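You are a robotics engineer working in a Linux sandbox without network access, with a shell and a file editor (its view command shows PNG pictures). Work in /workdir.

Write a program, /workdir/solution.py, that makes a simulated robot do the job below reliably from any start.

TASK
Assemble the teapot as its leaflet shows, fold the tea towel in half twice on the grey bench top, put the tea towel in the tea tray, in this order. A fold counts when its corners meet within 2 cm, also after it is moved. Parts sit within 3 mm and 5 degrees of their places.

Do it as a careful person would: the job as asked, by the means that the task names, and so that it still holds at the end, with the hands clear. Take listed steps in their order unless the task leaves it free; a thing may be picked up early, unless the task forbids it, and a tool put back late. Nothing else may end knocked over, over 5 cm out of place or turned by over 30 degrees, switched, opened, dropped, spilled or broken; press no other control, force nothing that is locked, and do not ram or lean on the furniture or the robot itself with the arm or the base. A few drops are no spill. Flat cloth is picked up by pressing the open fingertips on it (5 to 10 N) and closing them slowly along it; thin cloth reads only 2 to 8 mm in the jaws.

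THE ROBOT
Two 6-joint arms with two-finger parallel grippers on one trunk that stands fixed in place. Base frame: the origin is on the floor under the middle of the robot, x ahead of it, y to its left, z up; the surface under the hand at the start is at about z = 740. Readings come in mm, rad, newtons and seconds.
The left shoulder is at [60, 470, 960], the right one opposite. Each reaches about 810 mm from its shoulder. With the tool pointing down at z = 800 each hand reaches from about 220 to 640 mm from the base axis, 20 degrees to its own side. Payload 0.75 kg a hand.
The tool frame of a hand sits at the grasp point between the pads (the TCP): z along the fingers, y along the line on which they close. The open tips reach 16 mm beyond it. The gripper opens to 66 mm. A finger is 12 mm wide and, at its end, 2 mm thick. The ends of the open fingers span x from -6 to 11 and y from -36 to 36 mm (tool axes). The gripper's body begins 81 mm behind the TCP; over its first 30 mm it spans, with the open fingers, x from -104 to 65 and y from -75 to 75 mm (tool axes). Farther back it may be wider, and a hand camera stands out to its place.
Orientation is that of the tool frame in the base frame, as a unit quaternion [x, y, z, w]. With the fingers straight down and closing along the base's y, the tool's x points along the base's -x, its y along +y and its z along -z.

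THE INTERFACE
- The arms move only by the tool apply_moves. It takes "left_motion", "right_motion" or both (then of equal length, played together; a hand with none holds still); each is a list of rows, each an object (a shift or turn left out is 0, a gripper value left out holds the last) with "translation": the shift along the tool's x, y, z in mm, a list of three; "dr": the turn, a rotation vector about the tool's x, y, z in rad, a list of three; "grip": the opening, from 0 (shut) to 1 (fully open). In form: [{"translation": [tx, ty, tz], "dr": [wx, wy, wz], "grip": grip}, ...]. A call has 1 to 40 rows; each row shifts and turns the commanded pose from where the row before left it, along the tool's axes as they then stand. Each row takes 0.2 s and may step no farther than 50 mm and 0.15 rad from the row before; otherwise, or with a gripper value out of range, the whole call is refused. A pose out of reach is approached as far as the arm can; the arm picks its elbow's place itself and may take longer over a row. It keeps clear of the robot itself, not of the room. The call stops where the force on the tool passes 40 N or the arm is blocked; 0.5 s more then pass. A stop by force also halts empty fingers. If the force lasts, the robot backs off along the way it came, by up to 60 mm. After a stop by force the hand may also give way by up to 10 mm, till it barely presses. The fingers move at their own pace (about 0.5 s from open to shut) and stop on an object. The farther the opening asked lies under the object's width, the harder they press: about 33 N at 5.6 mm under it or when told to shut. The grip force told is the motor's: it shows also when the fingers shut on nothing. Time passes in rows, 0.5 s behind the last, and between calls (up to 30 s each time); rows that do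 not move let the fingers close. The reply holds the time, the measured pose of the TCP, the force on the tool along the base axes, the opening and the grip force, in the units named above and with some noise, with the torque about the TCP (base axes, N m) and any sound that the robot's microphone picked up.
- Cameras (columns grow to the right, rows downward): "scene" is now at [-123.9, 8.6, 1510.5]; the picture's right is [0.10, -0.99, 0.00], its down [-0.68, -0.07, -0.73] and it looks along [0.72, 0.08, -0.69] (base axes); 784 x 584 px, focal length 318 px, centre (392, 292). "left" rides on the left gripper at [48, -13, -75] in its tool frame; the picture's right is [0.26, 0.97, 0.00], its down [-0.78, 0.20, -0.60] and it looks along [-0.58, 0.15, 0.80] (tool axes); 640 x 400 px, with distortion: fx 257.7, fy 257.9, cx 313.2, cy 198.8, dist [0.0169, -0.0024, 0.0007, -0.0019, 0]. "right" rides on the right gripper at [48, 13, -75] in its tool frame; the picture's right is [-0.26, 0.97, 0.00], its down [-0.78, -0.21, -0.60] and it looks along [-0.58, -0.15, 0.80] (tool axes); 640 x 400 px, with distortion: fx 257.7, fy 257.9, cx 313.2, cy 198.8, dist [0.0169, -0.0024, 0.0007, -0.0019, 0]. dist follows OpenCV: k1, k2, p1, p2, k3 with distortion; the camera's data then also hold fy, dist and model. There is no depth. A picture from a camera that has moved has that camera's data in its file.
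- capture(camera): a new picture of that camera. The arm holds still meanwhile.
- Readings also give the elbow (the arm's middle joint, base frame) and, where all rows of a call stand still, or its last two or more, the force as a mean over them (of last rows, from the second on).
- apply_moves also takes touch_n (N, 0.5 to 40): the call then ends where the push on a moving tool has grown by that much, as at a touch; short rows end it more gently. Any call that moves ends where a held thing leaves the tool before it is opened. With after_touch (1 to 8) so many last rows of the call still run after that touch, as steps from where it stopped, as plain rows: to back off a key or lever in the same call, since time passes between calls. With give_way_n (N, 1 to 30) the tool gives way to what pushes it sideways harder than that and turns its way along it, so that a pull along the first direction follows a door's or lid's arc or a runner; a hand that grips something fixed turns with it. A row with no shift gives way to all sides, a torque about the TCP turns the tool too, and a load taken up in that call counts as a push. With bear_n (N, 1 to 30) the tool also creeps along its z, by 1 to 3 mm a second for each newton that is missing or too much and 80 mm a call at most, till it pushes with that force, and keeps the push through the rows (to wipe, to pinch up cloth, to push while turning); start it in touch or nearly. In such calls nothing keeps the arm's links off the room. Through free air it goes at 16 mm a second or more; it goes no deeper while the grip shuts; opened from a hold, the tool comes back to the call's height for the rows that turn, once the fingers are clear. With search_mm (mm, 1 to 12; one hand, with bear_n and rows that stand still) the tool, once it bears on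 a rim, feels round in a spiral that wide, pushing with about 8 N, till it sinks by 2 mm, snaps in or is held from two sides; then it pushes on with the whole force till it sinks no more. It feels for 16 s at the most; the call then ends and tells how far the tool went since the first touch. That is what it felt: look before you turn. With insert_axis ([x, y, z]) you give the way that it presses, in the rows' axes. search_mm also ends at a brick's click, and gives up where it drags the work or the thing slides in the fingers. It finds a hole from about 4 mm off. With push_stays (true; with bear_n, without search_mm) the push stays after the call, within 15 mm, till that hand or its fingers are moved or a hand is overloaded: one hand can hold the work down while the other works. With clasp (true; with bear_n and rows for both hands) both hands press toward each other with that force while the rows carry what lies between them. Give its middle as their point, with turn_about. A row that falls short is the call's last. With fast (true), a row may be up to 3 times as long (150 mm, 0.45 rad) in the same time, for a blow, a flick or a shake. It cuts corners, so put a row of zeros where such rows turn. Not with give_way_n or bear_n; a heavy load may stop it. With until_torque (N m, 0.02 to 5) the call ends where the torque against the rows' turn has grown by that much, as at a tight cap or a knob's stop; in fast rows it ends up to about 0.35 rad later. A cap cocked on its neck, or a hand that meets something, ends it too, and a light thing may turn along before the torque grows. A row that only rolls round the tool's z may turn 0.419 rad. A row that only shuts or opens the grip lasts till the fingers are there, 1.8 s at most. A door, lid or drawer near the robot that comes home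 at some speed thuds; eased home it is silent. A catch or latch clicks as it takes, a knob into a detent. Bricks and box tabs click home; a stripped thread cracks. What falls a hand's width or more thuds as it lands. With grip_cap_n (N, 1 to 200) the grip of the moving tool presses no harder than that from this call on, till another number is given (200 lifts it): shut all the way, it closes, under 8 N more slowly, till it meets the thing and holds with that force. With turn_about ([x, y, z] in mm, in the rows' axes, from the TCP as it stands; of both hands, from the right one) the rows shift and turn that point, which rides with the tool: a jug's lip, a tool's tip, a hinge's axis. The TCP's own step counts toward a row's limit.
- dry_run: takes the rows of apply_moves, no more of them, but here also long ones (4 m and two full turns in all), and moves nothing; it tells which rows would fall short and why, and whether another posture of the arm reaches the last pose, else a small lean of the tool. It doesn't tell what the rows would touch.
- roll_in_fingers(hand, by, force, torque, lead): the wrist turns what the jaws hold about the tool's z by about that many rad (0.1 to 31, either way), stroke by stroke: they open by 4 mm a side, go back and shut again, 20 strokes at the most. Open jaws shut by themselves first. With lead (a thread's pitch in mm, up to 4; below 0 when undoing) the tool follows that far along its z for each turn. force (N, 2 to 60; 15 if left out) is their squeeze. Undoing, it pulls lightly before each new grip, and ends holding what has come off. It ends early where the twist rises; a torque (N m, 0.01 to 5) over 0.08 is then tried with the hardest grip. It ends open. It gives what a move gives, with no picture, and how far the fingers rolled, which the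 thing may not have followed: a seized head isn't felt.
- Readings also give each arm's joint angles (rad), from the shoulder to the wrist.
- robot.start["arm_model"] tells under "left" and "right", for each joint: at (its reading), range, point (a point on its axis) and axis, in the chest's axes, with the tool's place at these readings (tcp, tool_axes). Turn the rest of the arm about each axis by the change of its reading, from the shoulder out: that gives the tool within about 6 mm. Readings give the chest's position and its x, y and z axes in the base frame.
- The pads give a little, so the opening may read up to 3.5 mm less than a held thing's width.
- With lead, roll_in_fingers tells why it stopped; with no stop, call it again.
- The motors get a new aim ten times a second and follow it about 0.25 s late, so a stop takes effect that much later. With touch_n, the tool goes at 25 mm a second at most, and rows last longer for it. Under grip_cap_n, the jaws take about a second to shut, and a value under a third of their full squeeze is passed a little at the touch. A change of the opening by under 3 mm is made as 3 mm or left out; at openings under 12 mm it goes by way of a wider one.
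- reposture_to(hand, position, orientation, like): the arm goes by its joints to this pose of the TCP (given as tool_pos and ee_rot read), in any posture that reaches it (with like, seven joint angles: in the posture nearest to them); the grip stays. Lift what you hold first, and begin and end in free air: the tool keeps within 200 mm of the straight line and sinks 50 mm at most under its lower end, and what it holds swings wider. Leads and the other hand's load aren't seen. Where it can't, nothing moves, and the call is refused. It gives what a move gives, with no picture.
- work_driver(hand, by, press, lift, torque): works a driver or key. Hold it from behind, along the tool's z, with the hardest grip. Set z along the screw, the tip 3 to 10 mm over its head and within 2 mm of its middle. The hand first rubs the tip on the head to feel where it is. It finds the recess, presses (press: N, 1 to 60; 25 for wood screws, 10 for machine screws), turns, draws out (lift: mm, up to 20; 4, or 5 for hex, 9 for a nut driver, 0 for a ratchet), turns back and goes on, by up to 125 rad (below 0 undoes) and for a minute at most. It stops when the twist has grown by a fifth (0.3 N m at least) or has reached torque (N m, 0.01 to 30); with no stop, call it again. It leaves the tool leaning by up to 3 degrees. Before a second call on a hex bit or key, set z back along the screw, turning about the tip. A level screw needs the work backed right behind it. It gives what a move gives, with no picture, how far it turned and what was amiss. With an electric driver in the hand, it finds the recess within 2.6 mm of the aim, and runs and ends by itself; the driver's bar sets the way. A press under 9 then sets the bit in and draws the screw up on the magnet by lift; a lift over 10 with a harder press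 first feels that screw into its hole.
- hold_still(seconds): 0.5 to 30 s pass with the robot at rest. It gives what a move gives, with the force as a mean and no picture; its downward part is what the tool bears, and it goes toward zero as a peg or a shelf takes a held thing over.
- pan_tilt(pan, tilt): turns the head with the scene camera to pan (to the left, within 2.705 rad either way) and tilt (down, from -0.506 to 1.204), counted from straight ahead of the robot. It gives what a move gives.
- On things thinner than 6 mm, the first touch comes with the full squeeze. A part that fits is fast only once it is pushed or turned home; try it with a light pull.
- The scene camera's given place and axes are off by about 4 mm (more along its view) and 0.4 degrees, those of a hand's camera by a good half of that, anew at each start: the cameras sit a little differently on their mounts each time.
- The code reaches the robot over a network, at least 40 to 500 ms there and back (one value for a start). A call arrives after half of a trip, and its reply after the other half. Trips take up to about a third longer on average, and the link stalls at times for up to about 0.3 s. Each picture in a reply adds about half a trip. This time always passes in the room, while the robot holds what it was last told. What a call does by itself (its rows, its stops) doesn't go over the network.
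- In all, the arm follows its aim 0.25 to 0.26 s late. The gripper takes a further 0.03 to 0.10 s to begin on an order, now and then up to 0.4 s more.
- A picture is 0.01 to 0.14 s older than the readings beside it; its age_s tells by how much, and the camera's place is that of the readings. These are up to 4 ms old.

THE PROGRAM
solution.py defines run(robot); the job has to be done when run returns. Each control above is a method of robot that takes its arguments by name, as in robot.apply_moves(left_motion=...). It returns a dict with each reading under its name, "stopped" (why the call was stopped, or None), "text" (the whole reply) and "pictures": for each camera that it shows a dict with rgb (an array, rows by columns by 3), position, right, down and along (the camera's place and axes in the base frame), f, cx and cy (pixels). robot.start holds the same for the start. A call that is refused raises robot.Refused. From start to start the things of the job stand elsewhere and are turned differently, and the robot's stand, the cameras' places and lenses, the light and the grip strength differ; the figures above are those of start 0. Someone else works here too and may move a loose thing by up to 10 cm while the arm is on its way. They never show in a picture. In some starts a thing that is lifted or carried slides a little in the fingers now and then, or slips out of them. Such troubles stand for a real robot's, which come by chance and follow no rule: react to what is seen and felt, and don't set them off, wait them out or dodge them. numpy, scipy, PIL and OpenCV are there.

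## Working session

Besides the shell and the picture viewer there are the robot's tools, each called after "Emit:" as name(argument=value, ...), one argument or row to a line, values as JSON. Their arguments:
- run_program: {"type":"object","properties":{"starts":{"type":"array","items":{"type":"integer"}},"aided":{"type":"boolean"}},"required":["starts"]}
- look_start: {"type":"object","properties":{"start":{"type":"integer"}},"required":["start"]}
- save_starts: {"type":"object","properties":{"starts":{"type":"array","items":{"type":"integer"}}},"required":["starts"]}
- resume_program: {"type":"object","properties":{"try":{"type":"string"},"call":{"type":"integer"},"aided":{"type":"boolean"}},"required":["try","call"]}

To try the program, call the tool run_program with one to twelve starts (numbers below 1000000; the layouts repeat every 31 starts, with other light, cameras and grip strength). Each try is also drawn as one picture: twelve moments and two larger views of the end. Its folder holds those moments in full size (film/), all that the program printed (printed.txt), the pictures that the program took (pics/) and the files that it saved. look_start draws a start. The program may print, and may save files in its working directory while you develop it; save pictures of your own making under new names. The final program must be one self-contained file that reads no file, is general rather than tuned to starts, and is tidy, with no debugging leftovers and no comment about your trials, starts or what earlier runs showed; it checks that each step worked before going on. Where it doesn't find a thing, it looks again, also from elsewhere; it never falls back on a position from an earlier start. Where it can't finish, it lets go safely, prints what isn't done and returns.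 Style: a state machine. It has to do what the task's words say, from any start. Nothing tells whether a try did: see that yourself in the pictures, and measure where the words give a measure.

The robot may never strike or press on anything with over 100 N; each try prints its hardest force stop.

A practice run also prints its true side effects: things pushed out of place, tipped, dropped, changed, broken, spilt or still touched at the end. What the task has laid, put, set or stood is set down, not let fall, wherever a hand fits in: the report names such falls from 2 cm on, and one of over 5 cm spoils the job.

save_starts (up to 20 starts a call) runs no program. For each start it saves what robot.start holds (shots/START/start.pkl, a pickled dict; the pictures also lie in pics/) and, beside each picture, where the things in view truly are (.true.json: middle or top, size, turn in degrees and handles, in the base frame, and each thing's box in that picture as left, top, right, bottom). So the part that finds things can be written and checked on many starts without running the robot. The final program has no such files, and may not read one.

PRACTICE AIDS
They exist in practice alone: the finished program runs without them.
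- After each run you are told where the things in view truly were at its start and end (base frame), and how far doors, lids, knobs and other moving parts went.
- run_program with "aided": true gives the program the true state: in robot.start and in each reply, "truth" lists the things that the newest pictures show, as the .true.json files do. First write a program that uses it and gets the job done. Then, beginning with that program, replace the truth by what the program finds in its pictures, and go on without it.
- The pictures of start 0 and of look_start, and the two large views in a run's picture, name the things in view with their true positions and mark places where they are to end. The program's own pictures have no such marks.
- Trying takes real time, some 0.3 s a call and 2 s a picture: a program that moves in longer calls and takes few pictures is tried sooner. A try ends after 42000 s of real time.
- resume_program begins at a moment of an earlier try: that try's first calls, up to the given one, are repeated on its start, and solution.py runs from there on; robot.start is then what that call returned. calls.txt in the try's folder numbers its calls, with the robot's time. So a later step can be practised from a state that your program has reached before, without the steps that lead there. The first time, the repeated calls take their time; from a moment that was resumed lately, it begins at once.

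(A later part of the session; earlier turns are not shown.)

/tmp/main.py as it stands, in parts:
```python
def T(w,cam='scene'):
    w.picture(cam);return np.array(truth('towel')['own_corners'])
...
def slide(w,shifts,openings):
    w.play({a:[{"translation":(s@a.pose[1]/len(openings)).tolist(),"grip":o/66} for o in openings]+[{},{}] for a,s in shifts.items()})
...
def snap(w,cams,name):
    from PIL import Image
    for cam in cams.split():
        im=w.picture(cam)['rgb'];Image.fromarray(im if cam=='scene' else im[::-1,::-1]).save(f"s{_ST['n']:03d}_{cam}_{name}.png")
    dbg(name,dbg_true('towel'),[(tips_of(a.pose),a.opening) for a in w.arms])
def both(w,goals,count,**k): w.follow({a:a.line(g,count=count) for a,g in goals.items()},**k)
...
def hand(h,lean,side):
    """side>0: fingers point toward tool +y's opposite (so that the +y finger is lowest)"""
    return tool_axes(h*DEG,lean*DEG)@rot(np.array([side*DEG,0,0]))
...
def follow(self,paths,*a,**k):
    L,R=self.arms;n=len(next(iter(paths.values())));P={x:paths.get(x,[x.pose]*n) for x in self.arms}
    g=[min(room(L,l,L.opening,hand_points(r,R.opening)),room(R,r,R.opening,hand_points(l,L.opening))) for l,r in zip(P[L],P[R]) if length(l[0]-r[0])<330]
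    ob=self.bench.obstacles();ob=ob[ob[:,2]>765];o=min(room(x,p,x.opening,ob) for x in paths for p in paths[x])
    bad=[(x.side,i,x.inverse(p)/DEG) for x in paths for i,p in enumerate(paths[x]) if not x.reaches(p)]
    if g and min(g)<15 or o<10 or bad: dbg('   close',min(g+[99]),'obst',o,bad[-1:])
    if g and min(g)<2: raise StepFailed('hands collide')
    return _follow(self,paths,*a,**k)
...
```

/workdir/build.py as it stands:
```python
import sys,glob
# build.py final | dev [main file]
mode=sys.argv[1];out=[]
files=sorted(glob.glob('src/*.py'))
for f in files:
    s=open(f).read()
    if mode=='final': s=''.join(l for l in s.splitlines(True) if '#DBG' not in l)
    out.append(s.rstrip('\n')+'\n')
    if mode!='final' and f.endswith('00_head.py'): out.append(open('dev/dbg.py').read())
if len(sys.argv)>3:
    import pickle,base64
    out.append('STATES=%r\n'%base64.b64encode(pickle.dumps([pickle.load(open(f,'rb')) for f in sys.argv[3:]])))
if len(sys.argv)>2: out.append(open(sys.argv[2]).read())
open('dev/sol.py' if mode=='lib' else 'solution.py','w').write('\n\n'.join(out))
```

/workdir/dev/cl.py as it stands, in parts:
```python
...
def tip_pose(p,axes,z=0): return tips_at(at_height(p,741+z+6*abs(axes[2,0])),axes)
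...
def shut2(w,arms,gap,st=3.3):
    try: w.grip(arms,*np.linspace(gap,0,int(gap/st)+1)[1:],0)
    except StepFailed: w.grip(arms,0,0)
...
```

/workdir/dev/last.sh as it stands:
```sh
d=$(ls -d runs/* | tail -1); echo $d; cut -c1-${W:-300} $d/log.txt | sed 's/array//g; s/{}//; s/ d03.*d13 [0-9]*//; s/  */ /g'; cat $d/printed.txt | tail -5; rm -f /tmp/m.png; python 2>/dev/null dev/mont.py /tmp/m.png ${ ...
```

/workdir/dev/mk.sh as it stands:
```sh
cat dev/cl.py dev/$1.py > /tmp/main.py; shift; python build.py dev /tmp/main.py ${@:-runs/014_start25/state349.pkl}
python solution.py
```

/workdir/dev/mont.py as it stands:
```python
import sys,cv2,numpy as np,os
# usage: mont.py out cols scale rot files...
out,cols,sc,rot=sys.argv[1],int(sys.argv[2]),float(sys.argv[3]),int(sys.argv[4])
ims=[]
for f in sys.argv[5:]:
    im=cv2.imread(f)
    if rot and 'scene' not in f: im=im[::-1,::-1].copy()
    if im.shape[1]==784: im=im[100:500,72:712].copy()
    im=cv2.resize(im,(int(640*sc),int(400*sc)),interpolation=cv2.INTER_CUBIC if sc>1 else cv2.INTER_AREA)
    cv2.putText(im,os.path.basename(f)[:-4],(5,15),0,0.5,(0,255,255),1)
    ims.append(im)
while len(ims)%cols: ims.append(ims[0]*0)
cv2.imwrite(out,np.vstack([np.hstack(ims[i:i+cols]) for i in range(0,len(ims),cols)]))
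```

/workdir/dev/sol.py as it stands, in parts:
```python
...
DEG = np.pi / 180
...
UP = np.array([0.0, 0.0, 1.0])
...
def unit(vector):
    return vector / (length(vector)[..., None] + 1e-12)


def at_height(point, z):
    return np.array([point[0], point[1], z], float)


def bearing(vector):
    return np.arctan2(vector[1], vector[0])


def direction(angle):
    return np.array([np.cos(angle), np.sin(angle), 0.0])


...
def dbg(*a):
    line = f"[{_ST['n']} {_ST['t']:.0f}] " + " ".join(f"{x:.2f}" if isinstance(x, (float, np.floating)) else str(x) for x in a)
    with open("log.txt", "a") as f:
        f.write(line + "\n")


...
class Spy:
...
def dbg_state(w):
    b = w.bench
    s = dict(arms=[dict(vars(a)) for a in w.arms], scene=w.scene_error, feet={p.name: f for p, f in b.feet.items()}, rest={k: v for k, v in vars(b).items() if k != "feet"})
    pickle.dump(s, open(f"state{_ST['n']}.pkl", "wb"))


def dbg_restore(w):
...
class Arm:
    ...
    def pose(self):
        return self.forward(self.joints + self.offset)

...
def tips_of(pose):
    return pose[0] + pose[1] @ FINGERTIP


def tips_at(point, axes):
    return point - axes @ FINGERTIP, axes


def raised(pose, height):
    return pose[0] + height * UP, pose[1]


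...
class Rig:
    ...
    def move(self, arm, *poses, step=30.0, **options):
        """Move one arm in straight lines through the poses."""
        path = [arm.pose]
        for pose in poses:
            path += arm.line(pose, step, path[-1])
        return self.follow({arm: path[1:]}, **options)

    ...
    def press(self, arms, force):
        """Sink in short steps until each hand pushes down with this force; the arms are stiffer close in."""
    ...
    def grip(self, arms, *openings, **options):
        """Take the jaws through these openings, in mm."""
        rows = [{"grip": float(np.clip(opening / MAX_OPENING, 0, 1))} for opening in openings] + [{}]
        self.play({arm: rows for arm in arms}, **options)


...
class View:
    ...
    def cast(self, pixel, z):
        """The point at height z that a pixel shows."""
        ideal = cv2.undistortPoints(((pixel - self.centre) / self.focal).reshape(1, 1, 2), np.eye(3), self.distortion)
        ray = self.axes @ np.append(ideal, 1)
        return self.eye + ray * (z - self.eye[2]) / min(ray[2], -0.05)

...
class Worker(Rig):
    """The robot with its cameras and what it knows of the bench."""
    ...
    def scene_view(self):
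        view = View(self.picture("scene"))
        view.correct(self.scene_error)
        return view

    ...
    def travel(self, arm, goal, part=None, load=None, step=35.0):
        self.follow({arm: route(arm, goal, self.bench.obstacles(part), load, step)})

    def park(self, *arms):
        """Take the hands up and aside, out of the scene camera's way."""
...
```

Emit:
resume_program(
  try="037_start25",
  call=398,
  aided=true,
)

```text
start 25: the program ran to its end; ended at 790 s after 21 calls; force stops 0; side effects: tt towel is still touched; picture: runs/041_start25/film.png
truly, at the start (base frame, mm): teapot warmer base middle [428.0, 413.0, 746.0], turned -87.0 degrees; candle dish middle [589.0, -254.0, 746.0], turned -119.0 degrees; tealight middle [590.0, -155.0, 748.0], turned 68.0 degrees; warmer ring middle [579.0, 463.0, 762.0], turned 78.0 degrees; enamel teapot middle [278.0, 435.0, 786.0], turned -85.0 degrees; tea strainer middle [454.0, 564.0, 773.0], turned -144.0 degrees; teapot lid middle [713.0, -420.0, 756.0], turned 56.0 degrees; tea towel middle [439.0, 104.0, 741.0], its own corners [[289.0, -99.0, 741.0], [570.0, -104.0, 741.0], [582.0, 299.0, 741.0], [301.0, 303.0, 743.0]], 100% lying open; grey bench top top [550.0, 100.0, 740.0], turned -90.0 degrees; tray top [373.0, -267.0, 746.0], turned -100.0 degrees; teapot leaflet middle [766.0, 300.0, 873.0], turned -88.0 degrees
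truly, at the end (base frame, mm): teapot warmer base middle [428.0, 413.0, 746.0], turned -87.0 degrees; warmer ring middle [427.0, 413.0, 768.0], turned 71.0 degrees; enamel teapot middle [428.0, 414.0, 831.0], turned -90.0 degrees; tea strainer middle [428.0, 414.0, 855.0], turned 149.0 degrees; teapot lid middle [429.0, 414.0, 897.0], turned 152.0 degrees; tea towel middle [291.0, 152.0, 761.0], its own corners [[377.0, -24.0, 820.0], [380.0, -22.0, 818.0], [338.0, 350.0, 742.0], [336.0, 345.0, 741.0]], 47% lying open; grey bench top top [550.0, 100.0, 740.0], turned -90.0 degrees; tray top [373.0, -267.0, 746.0], turned -100.0 degrees; tea tray middle [373.0, -267.0, 749.0], turned -100.0 degrees
```

```bash
cd /workdir && W=240 sh dev/last.sh 3 0.7 2>&1 | head -50; ls runs/041_start25/*.pkl
```

```text
runs/041_start25
[2 758] close 99 obst 0.00 []
[5 763] close 62.18 obst 69.32 [('right', 41, ([ 35.2, 49.1, 82.1, 54.4, 58.5, -178.7]))]
[7 773] close 47.92 obst 118.77 [('right', 8, ([ 40.2, 57.6, 74.4, 56.8, 54.9, -177. ]))]
[9 776] before TRUE [[384, -23, 741], [386, -18, 743], [330, 381, 742], [329, 375, 741]] top 826.0 open 0.49 d01 6 d23 6 [(([289.4, -5.5, 811.4]), 1.8), (([357.7, -29.3, 769.9]), 43.8)]
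[9 776] close 26.82 obst 113.62 [('right', 12, ([ 44.2, 62.6, 66.2, 56.3, 54.1, -171.6]))]
[11 780] in TRUE [[384, -21, 741], [388, -15, 747], [330, 381, 742], [329, 375, 741]] top 826.0 open 0.49 d01 9 d23 6 [(([289.4, -5.5, 811.4]), 1.8), (([351.3, 13.4, 759.2]), 43.8)]
[11 780] [-3. -2.7 1.6] [ 44.3 62.1 66.6 55.9 54. -169.8]
[11 780] close 25.67 obst 0.00 []
[14 783] over TRUE [[382, -20, 750], [384, -17, 755], [330, 378, 742], [329, 371, 741]] top 792.0 open 0.51 d01 6 d23 7 [(([264.5, -20.4, 776.4]), 1.8), (([351.3, 13.4, 759.2]), 43.8)]
[17 786] shut TRUE [[377, -18, 762], [379, -17, 760], [333, 373, 742], [331, 367, 741]] top 792.0 open 0.5 d01 3 d23 6 [(([264.5, -20.4, 776.4]), 1.8), (([347.7, 3.1, 747.7]), 2.4)]
[17 786] from tips [ 38.9 39.2 370.2 364.3] 2.40
[17 786] close 31.03 obst 0.00 [('right', 5, ([ 43.5, 55. , 70.6, 55.2, 56.1, -170.9]))]
[21 789] up TRUE [[377, -24, 820], [380, -22, 818], [338, 350, 742], [336, 345, 741]] top 850.0 open 0.47 d01 4 d23 5 [(([264.6, -19.3, 834.2]), 1.8), (([348.1, -2.9, 806.1]), 2.4)]
[21 789] from tips [ 38.4 39. 358.8 354.2] 2.40
runs/041_start25/state21.pkl
```

View /tmp/m.png

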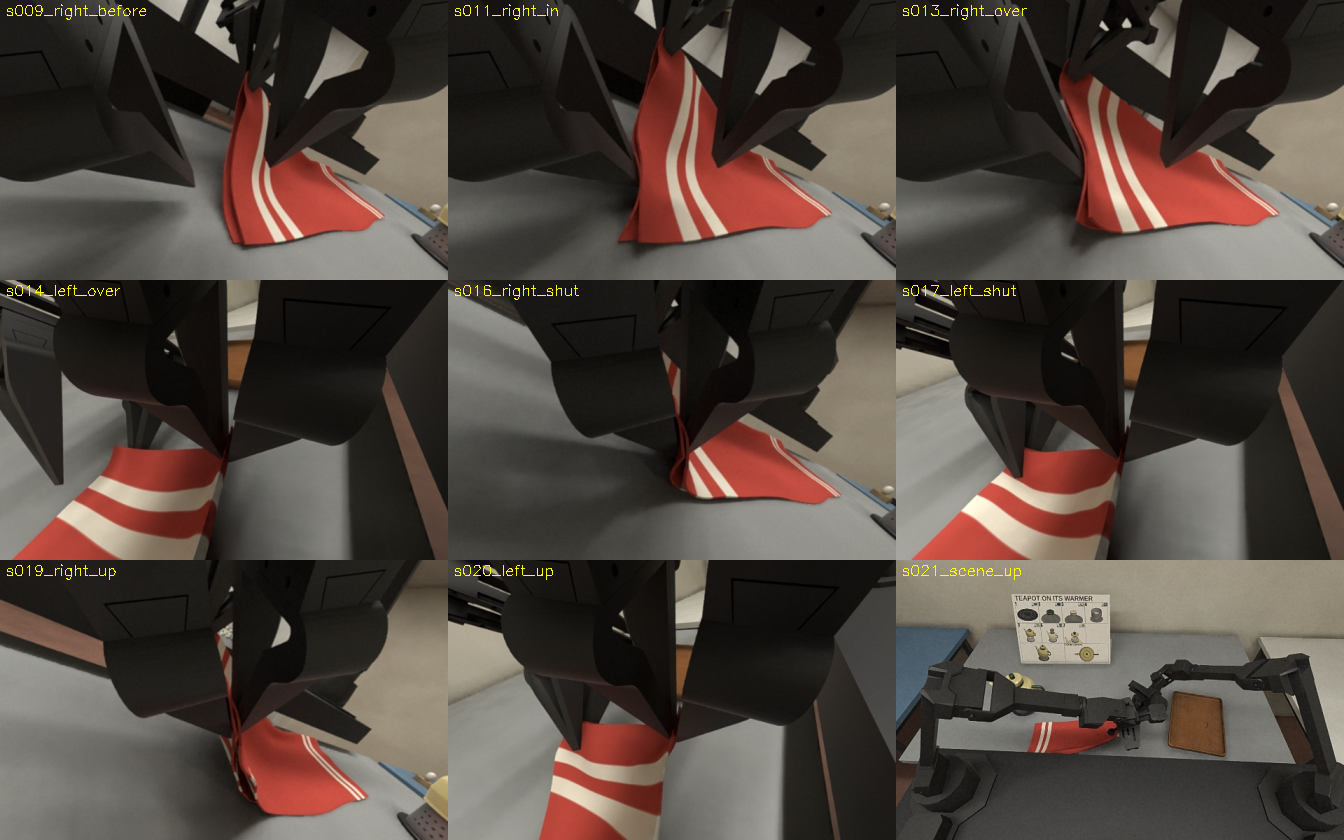

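```bash
cd /workdir && cat > dev/m9.py <<'EOF'
def run(robot):
    w=Worker(Spy(robot));dbg_restore(w);L,R=w.arms;both(w,{a:raised(a.pose,3) for a in w.arms},2)
    c=T(w);A0=bearing(R.pose[1][:,0])/DEG;d=direction(A0*DEG);e=np.cross(UP,d);k=(c[0]+c[1])/2-tips_of(R.pose);over,bite=k@d,np.hypot(k@e,k[2]);r=tips_of(L.pose)-tips_of(R.pose);dbg(A0,over,bite,r@d,r@e)
    def P(x,y,z,A,sR,lR,lL,sL,span=97):
        p=np.array([x,y,741.+z]);d=direction(A*DEG)
        return {R:tips_at(p,hand(A+180,lR,sR)),L:tips_at(p-span*d+4*UP-6*np.cross(UP,d)*sR/40,hand(A-90,lL,sL))}
    t=tips_of(R.pose);last=[np.array([t[0],t[1],t[2]-741,A0,40,20,15,-15])]
    def go(n,*k):
        k=np.array(k,float);ps=[P(*(last[0]+(k-last[0])*s)) for s in np.linspace(0,1,n+1)[1:]];last[0]=k;w.follow({a:[p[a] for p in ps] for a in w.arms})
    both(w,P(*last[0]),4)
    go(14,350,-10,200,-35,15,28,30,-28);snap(w,'scene','mid')
    go(20,300,-50,410,-90,0,35,30,-35);snap(w,'scene right left','top')
    go(4,330,-50,380,-90,0,35,30,-35);go(18,520,-50,200,-90,0,35,30,-35);snap(w,'scene right left','half');c=T(w);b=(c[2]+c[3])/2
    x,y=b[0]+bite,b[1]+over
    go(8,x+110,y,150,-90,10,28,25,-28);go(8,x+35,y,70,-90,20,20,15,-25);snap(w,'scene right left','near');c=T(w);b=(c[2]+c[3])/2
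    x,y=b[0]+bite,b[1]+over
    go(8,x,y,10,-90,20,20,15,-25);snap(w,'right left','down')
    slide(w,{R:np.array([-10,0,0.]),L:np.array([0,10,0.])},[8,14,20])
    both(w,{R:(R.pose[0]+[-35,0,3],R.pose[1]),L:(L.pose[0]+[0,30,3],L.pose[1])},7);both(w,{a:(a.pose[0]+[0,a.sign*30,60],a.pose[1]) for a in w.arms},4);w.grip(w.arms,66)
    snap(w,'right left','free');both(w,{a:(a.pose[0]+[0,a.sign*120,60],a.pose[1]) for a in w.arms},4);w.park(*w.arms);snap(w,'scene','end');dbg_state(w)
EOF
sh dev/mk.sh m9 runs/041_start25/state21.pkl
```

```text
(no output)
```

Emit:
resume_program(
  try="041_start25",
  call=418,
  aided=true,
)

```text
start 25: the program ran to its end; ended at 849 s after 35 calls; force stops 0; side effects: none; picture: runs/042_start25/film.png
truly, at the start (base frame, mm): teapot warmer base middle [428.0, 413.0, 746.0], turned -87.0 degrees; candle dish middle [589.0, -254.0, 746.0], turned -119.0 degrees; tealight middle [590.0, -155.0, 748.0], turned 68.0 degrees; warmer ring middle [579.0, 463.0, 762.0], turned 78.0 degrees; enamel teapot middle [278.0, 435.0, 786.0], turned -85.0 degrees; tea strainer middle [454.0, 564.0, 773.0], turned -144.0 degrees; teapot lid middle [713.0, -420.0, 756.0], turned 56.0 degrees; tea towel middle [439.0, 104.0, 741.0], its own corners [[289.0, -99.0, 741.0], [570.0, -104.0, 741.0], [582.0, 299.0, 741.0], [301.0, 303.0, 743.0]], 100% lying open; grey bench top top [550.0, 100.0, 740.0], turned -90.0 degrees; tray top [373.0, -267.0, 746.0], turned -100.0 degrees; teapot leaflet middle [766.0, 300.0, 873.0], turned -88.0 degrees
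truly, at the end (base frame, mm): teapot warmer base middle [428.0, 413.0, 746.0], turned -87.0 degrees; warmer ring middle [427.0, 413.0, 768.0], turned 71.0 degrees; enamel teapot middle [428.0, 414.0, 831.0], turned -90.0 degrees; tea strainer middle [428.0, 414.0, 855.0], turned 149.0 degrees; teapot lid middle [429.0, 414.0, 897.0], turned 152.0 degrees; tea towel middle [403.0, 4.0, 746.0], its own corners [[296.0, -36.0, 743.0], [298.0, -36.0, 746.0], [311.0, -48.0, 741.0], [296.0, -39.0, 741.0]], 28% lying open; grey bench top top [550.0, 100.0, 740.0], turned -90.0 degrees; tray top [373.0, -267.0, 746.0], turned -100.0 degrees
```

```bash
cd /workdir && W=240 sh dev/last.sh 4 0.65 2>&1 | head -50; ls runs/042_start25/*.pkl
```

```text
runs/042_start25
[0 790] close 30.53 obst 15.16 [('right', 1, ([ 43.2, 54.3, 71.2, 54.3, 56.5, -170.1]))]
[2 791] 8.04 27.02 27.18 -84.39 -4.33
[2 791] close 30.41 obst 0.00 [('right', 3, ([ 43.1, 54.5, 70.5, 53.6, 57.5, -168.9]))]
[3 793] close 36.89 obst 7.94 []
[5 797] mid TRUE [[362, -34, 962], [367, -30, 962], [369, 251, 742], [367, 246, 741]] top 964.0 open 0.33 d01 6 d23 5 [(([268.8, 44. , 947.3]), 1.8), (([344.4, -7. , 942. ]), 2.4)]
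[9 803] top TRUE [[300, -76, 1173], [301, -78, 1172], [307, -45, 776], [299, -49, 783]] top 1174.0 open 0.06 d01 2 d23 11 [(([ 295.2, 44.2, 1153.5]), 1.8), (([ 300.6, -48.7, 1152.7]), 2.4)]
[10 806] close 72.70 obst 129.40 [('left', 17, ([-28.2, 76.8, 0. , -46.4, 104.1, 130.7]))]
[14 811] half TRUE [[504, -64, 959], [506, -66, 958], [352, -31, 741], [334, -23, 742]] top 960.0 open 0.26 d01 3 d23 20 [(([488.1, 55.8, 938.5]), 1.8), (([504.2, -37.6, 937.6]), 2.4)]
[15 811] close 45.39 obst 125.61 [('left', 5, ([-28.2, 66.3, 23.8, -38.7, 95.6, 143. ]))]
[20 817] near TRUE [[397, -17, 837], [398, -20, 837], [352, -31, 741], [336, -24, 743]] top 837.0 open 0.28 d01 3 d23 18 [(([402.6, 98.9, 816. ]), 1.8), (([408.9, 3.5, 814.2]), 2.4)]
[21 817] close 19.81 obst 87.38 [('left', 7, ([-37.8, 50.4, 82.9, -39.6, 48.9, 166.1]))]
[24 821] down TRUE [[359, -23, 775], [360, -24, 776], [352, -32, 741], [336, -24, 743]] top 776.0 open 0.27 d01 2 d23 18 [(([366.9, 95.4, 756.9]), 2.1), (([371.5, -0.6, 752.1]), 2.4)]
[25 823] close 51.99 obst 51.34 [('left', 6, ([-32.3, 47.6, 90.2, -40. , 48.2, 172.1]))]
[26 826] close 99 obst 33.31 [('left', 3, ([-28.6, 37. , 93.7, -35.6, 54.9, 169.1]))]
[30 829] free TRUE [[296, -36, 743], [298, -36, 746], [311, -48, 741], [296, -39, 741]] top 764.0 open 0.28 d01 4 d23 17 [(([374.3, 183.2, 819.3]), 65.8), (([336.1, -53.6, 805. ]), 65.8)]
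[30 829] close 99 obst 12.38 [('left', 3, ([-11.3, 23.2, 100.8, -29.6, 67.7, 178.5]))]
[31 832] close 99 obst 32.55 [('left', 2, ([-11.5, 15.2, 89.4, -27.7, 83.9, 168.8]))]
[35 848] end TRUE [[296, -36, 743], [298, -36, 746], [311, -48, 741], [296, -39, 741]] top 764.0 open 0.28 d01 4 d23 17 [(([ 225.4, 658.7, 1043.6]), 65.8), (([ 226.8, -660.6, 1049.5]), 65.8)]
runs/042_start25/state35.pkl
```

View /tmp/m.png

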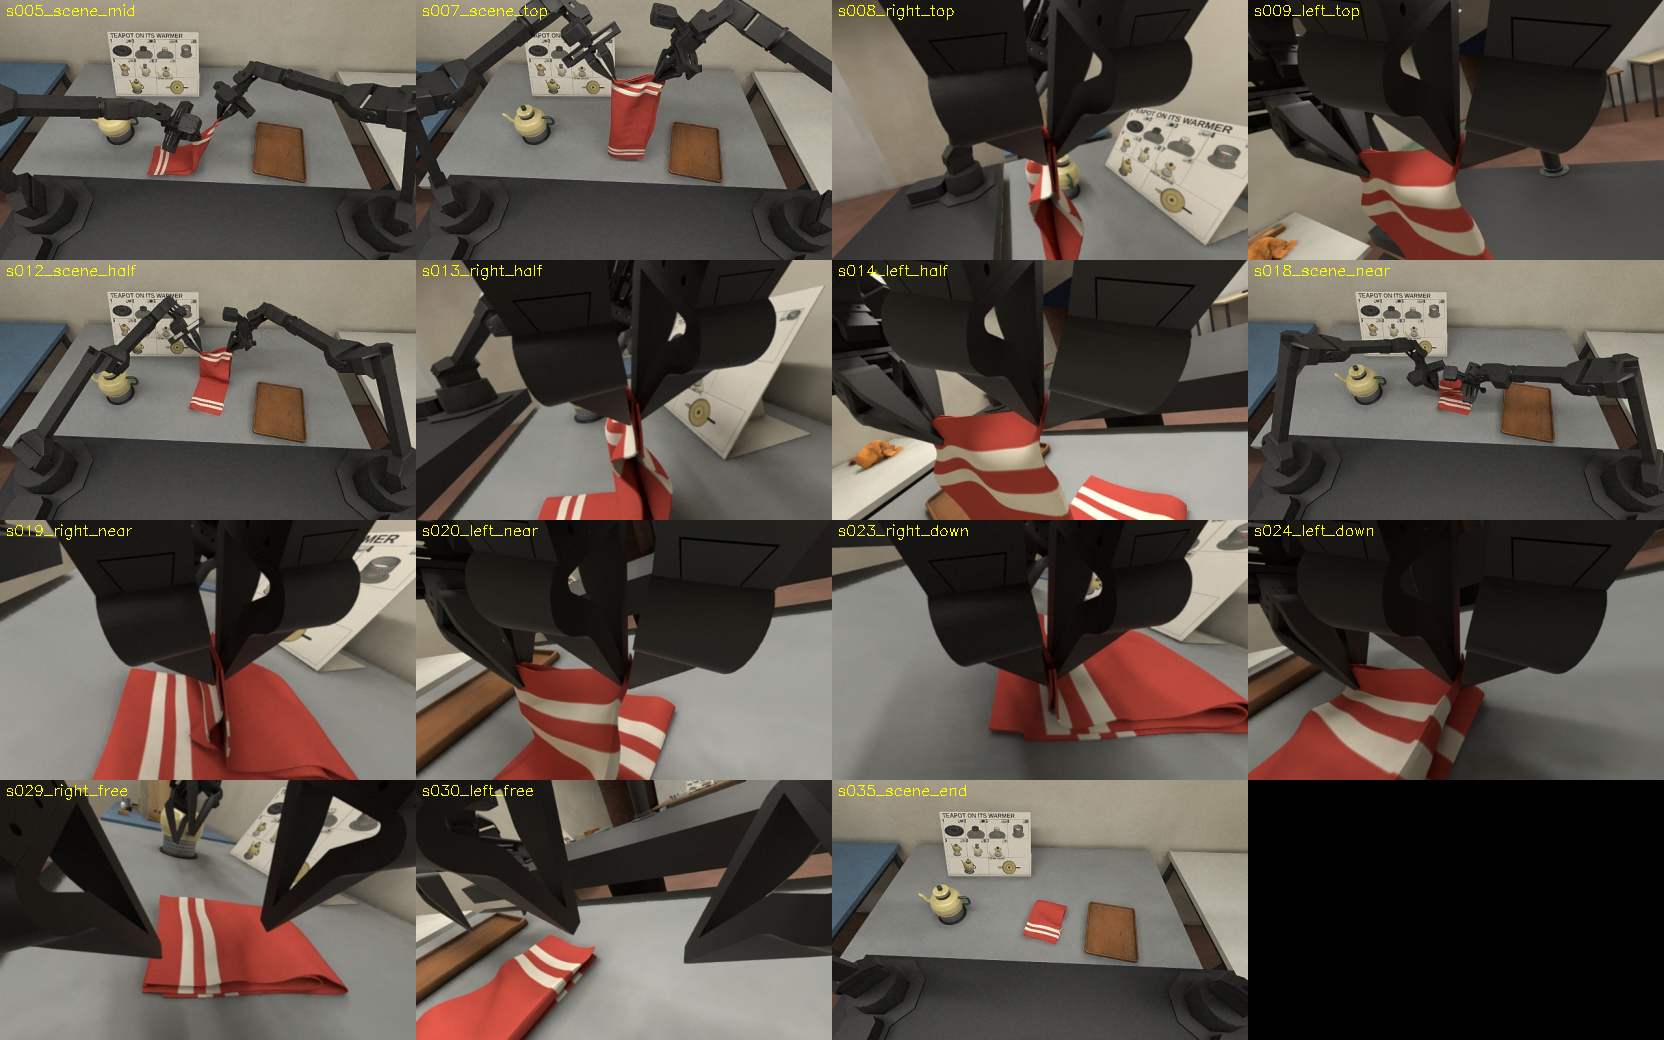

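```bash
cd /workdir && cat >> dev/cl.py <<'EOF'
def outline(w,z=744):
    v=w.scene_view();m=cv2.morphologyEx((v.colour[...,1]>0.55).astype(np.uint8),cv2.MORPH_CLOSE,np.ones((11,11)))
    cs=max(cv2.findContours(m,cv2.RETR_EXTERNAL,cv2.CHAIN_APPROX_NONE)[0],key=lambda c:cv2.contourArea(c)*(abs(v.cast(c[0,0].astype(float),z)-[450,0,z]).max()<500))
    P=np.array([v.cast(p.astype(float),z) for p in cs[:,0]]);return cv2.boxPoints(cv2.minAreaRect(P[:,:2].astype(np.float32)))
EOF
cat > dev/t1.py <<'EOF'
def run(robot):
    w=Worker(Spy(robot));dbg_restore(w);L,R=w.arms;b=outline(w);b=b[np.argsort(b[:,0])];dbg(b.ravel())
    m=at_height(b[2:].mean(0),741);e=unit(at_height(b[2:].mean(0)-b[:2].mean(0),0));A=bearing(e)/DEG;l=np.cross(UP,e)
    t=w.bench.tray;te=unit(t[1]-t[0]);tA=bearing(te)/DEG;tc=t.mean(0)
    p=tip_pose(m-14*e-8*l,hand(A+90,25,0),1)
    w.grip([R],56,grip_cap_n=200);w.travel(R,raised(p,45));w.move(R,raised(p,2),step=5);w.press([R],6);snap(w,'right','pressed')
    shut2(w,[R],56);snap(w,'right','shut')
    w.move(R,tip_pose(m-110*e,hand(A+90,25,0),130),tip_pose(m-170*e,hand(A+90,25,0),215),step=10);snap(w,'right scene','top')
    at=lambda s,z:tip_pose(tc+s*te-8*l,hand(tA+90,25,0),z)
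    w.move(R,at(-135,215),at(-105,180),step=15);w.move(R,at(-10,95),step=10);snap(w,'right scene','half');w.move(R,at(85,18),step=10);snap(w,'right scene','down')
    slide(w,{R:te*10},[10,18,26]);w.move(R,at(115,30),at(115,80),step=6);w.grip([R],66);snap(w,'right','free');w.park(R);snap(w,'scene','end')
EOF
sh dev/mk.sh t1 runs/042_start25/state35.pkl
```

```text
(no output)
```

Emit:
resume_program(
  try="042_start25",
  call=452,
  aided=true,
)

```text
start 25: the program ran to its end; ended at 910 s after 27 calls; force stops 0; side effects: none; picture: runs/043_start25/film.png
truly, at the start (base frame, mm): teapot warmer base middle [428.0, 413.0, 746.0], turned -87.0 degrees; candle dish middle [589.0, -254.0, 746.0], turned -119.0 degrees; tealight middle [590.0, -155.0, 748.0], turned 68.0 degrees; warmer ring middle [579.0, 463.0, 762.0], turned 78.0 degrees; enamel teapot middle [278.0, 435.0, 786.0], turned -85.0 degrees; tea strainer middle [454.0, 564.0, 773.0], turned -144.0 degrees; teapot lid middle [713.0, -420.0, 756.0], turned 56.0 degrees; tea towel middle [439.0, 104.0, 741.0], its own corners [[289.0, -99.0, 741.0], [570.0, -104.0, 741.0], [582.0, 299.0, 741.0], [301.0, 303.0, 743.0]], 100% lying open; grey bench top top [550.0, 100.0, 740.0], turned -90.0 degrees; tray top [373.0, -267.0, 746.0], turned -100.0 degrees; teapot leaflet middle [766.0, 300.0, 873.0], turned -88.0 degrees
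truly, at the end (base frame, mm): teapot warmer base middle [428.0, 413.0, 746.0], turned -87.0 degrees; warmer ring middle [427.0, 413.0, 768.0], turned 71.0 degrees; enamel teapot middle [428.0, 414.0, 831.0], turned -90.0 degrees; tea strainer middle [428.0, 414.0, 855.0], turned 149.0 degrees; teapot lid middle [429.0, 414.0, 897.0], turned 152.0 degrees; tea towel middle [349.0, -248.0, 757.0], its own corners [[226.0, -205.0, 741.0], [262.0, -331.0, 747.0], [277.0, -277.0, 747.0], [341.0, -115.0, 741.0]], 36% lying open; grey bench top top [550.0, 100.0, 740.0], turned -90.0 degrees; tray top [373.0, -267.0, 746.0], turned -100.0 degrees
```

```bash
cd /workdir && W=200 sh dev/last.sh 5 0.6 2>&1 | head -50
```

```text
runs/043_start25
[1 848] [295.8 -42.3 328.2 97.5 492.6 -87.9 525. 51.9]
[9 863] pressed TRUE [[298, -37, 743], [300, -37, 746], [313, -48, 741], [298, -41, 741]] top 770.0 open 0.28 d01 4 d23 17 [(([ 225.2, 658.7, 1043.5]), 65.8), (
[11 874] shut TRUE [[307, -38, 743], [310, -39, 746], [323, -49, 741], [307, -41, 741]] top 765.0 open 0.26 d01 4 d23 18 [(([ 225.2, 658.7, 1043.5]), 65.8), (([
[14 881] top TRUE [[363, 4, 741], [302, -36, 769], [327, -32, 767], [346, 46, 741]] top 964.0 open 0.11 d01 78 d23 84 [(([ 225.2, 658.8, 1043.5]), 65.8), (([3
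[18 891] half TRUE [[223, -172, 741], [213, -314, 742], [256, -284, 747], [258, -119, 741]] top 850.0 open 0.27 d01 142 d23 165 [(([ 225.2, 658.8, 1043.5]), 65.8
[21 896] down TRUE [[228, -208, 741], [263, -331, 747], [277, -277, 747], [341, -115, 741]] top 791.0 open 0.35 d01 128 d23 174 [(([ 225.2, 658.8, 1043.5]), 65.8
[25 903] free TRUE [[226, -205, 741], [262, -331, 747], [277, -277, 747], [341, -115, 741]] top 791.0 open 0.36 d01 131 d23 174 [(([ 225.2, 658.8, 1043.5]), 65.8
[27 910] end TRUE [[226, -205, 741], [262, -331, 747], [277, -277, 747], [341, -115, 741]] top 791.0 open 0.36 d01 131 d23 174 [(([ 225.3, 658.8, 1043.5]), 65.8)
```

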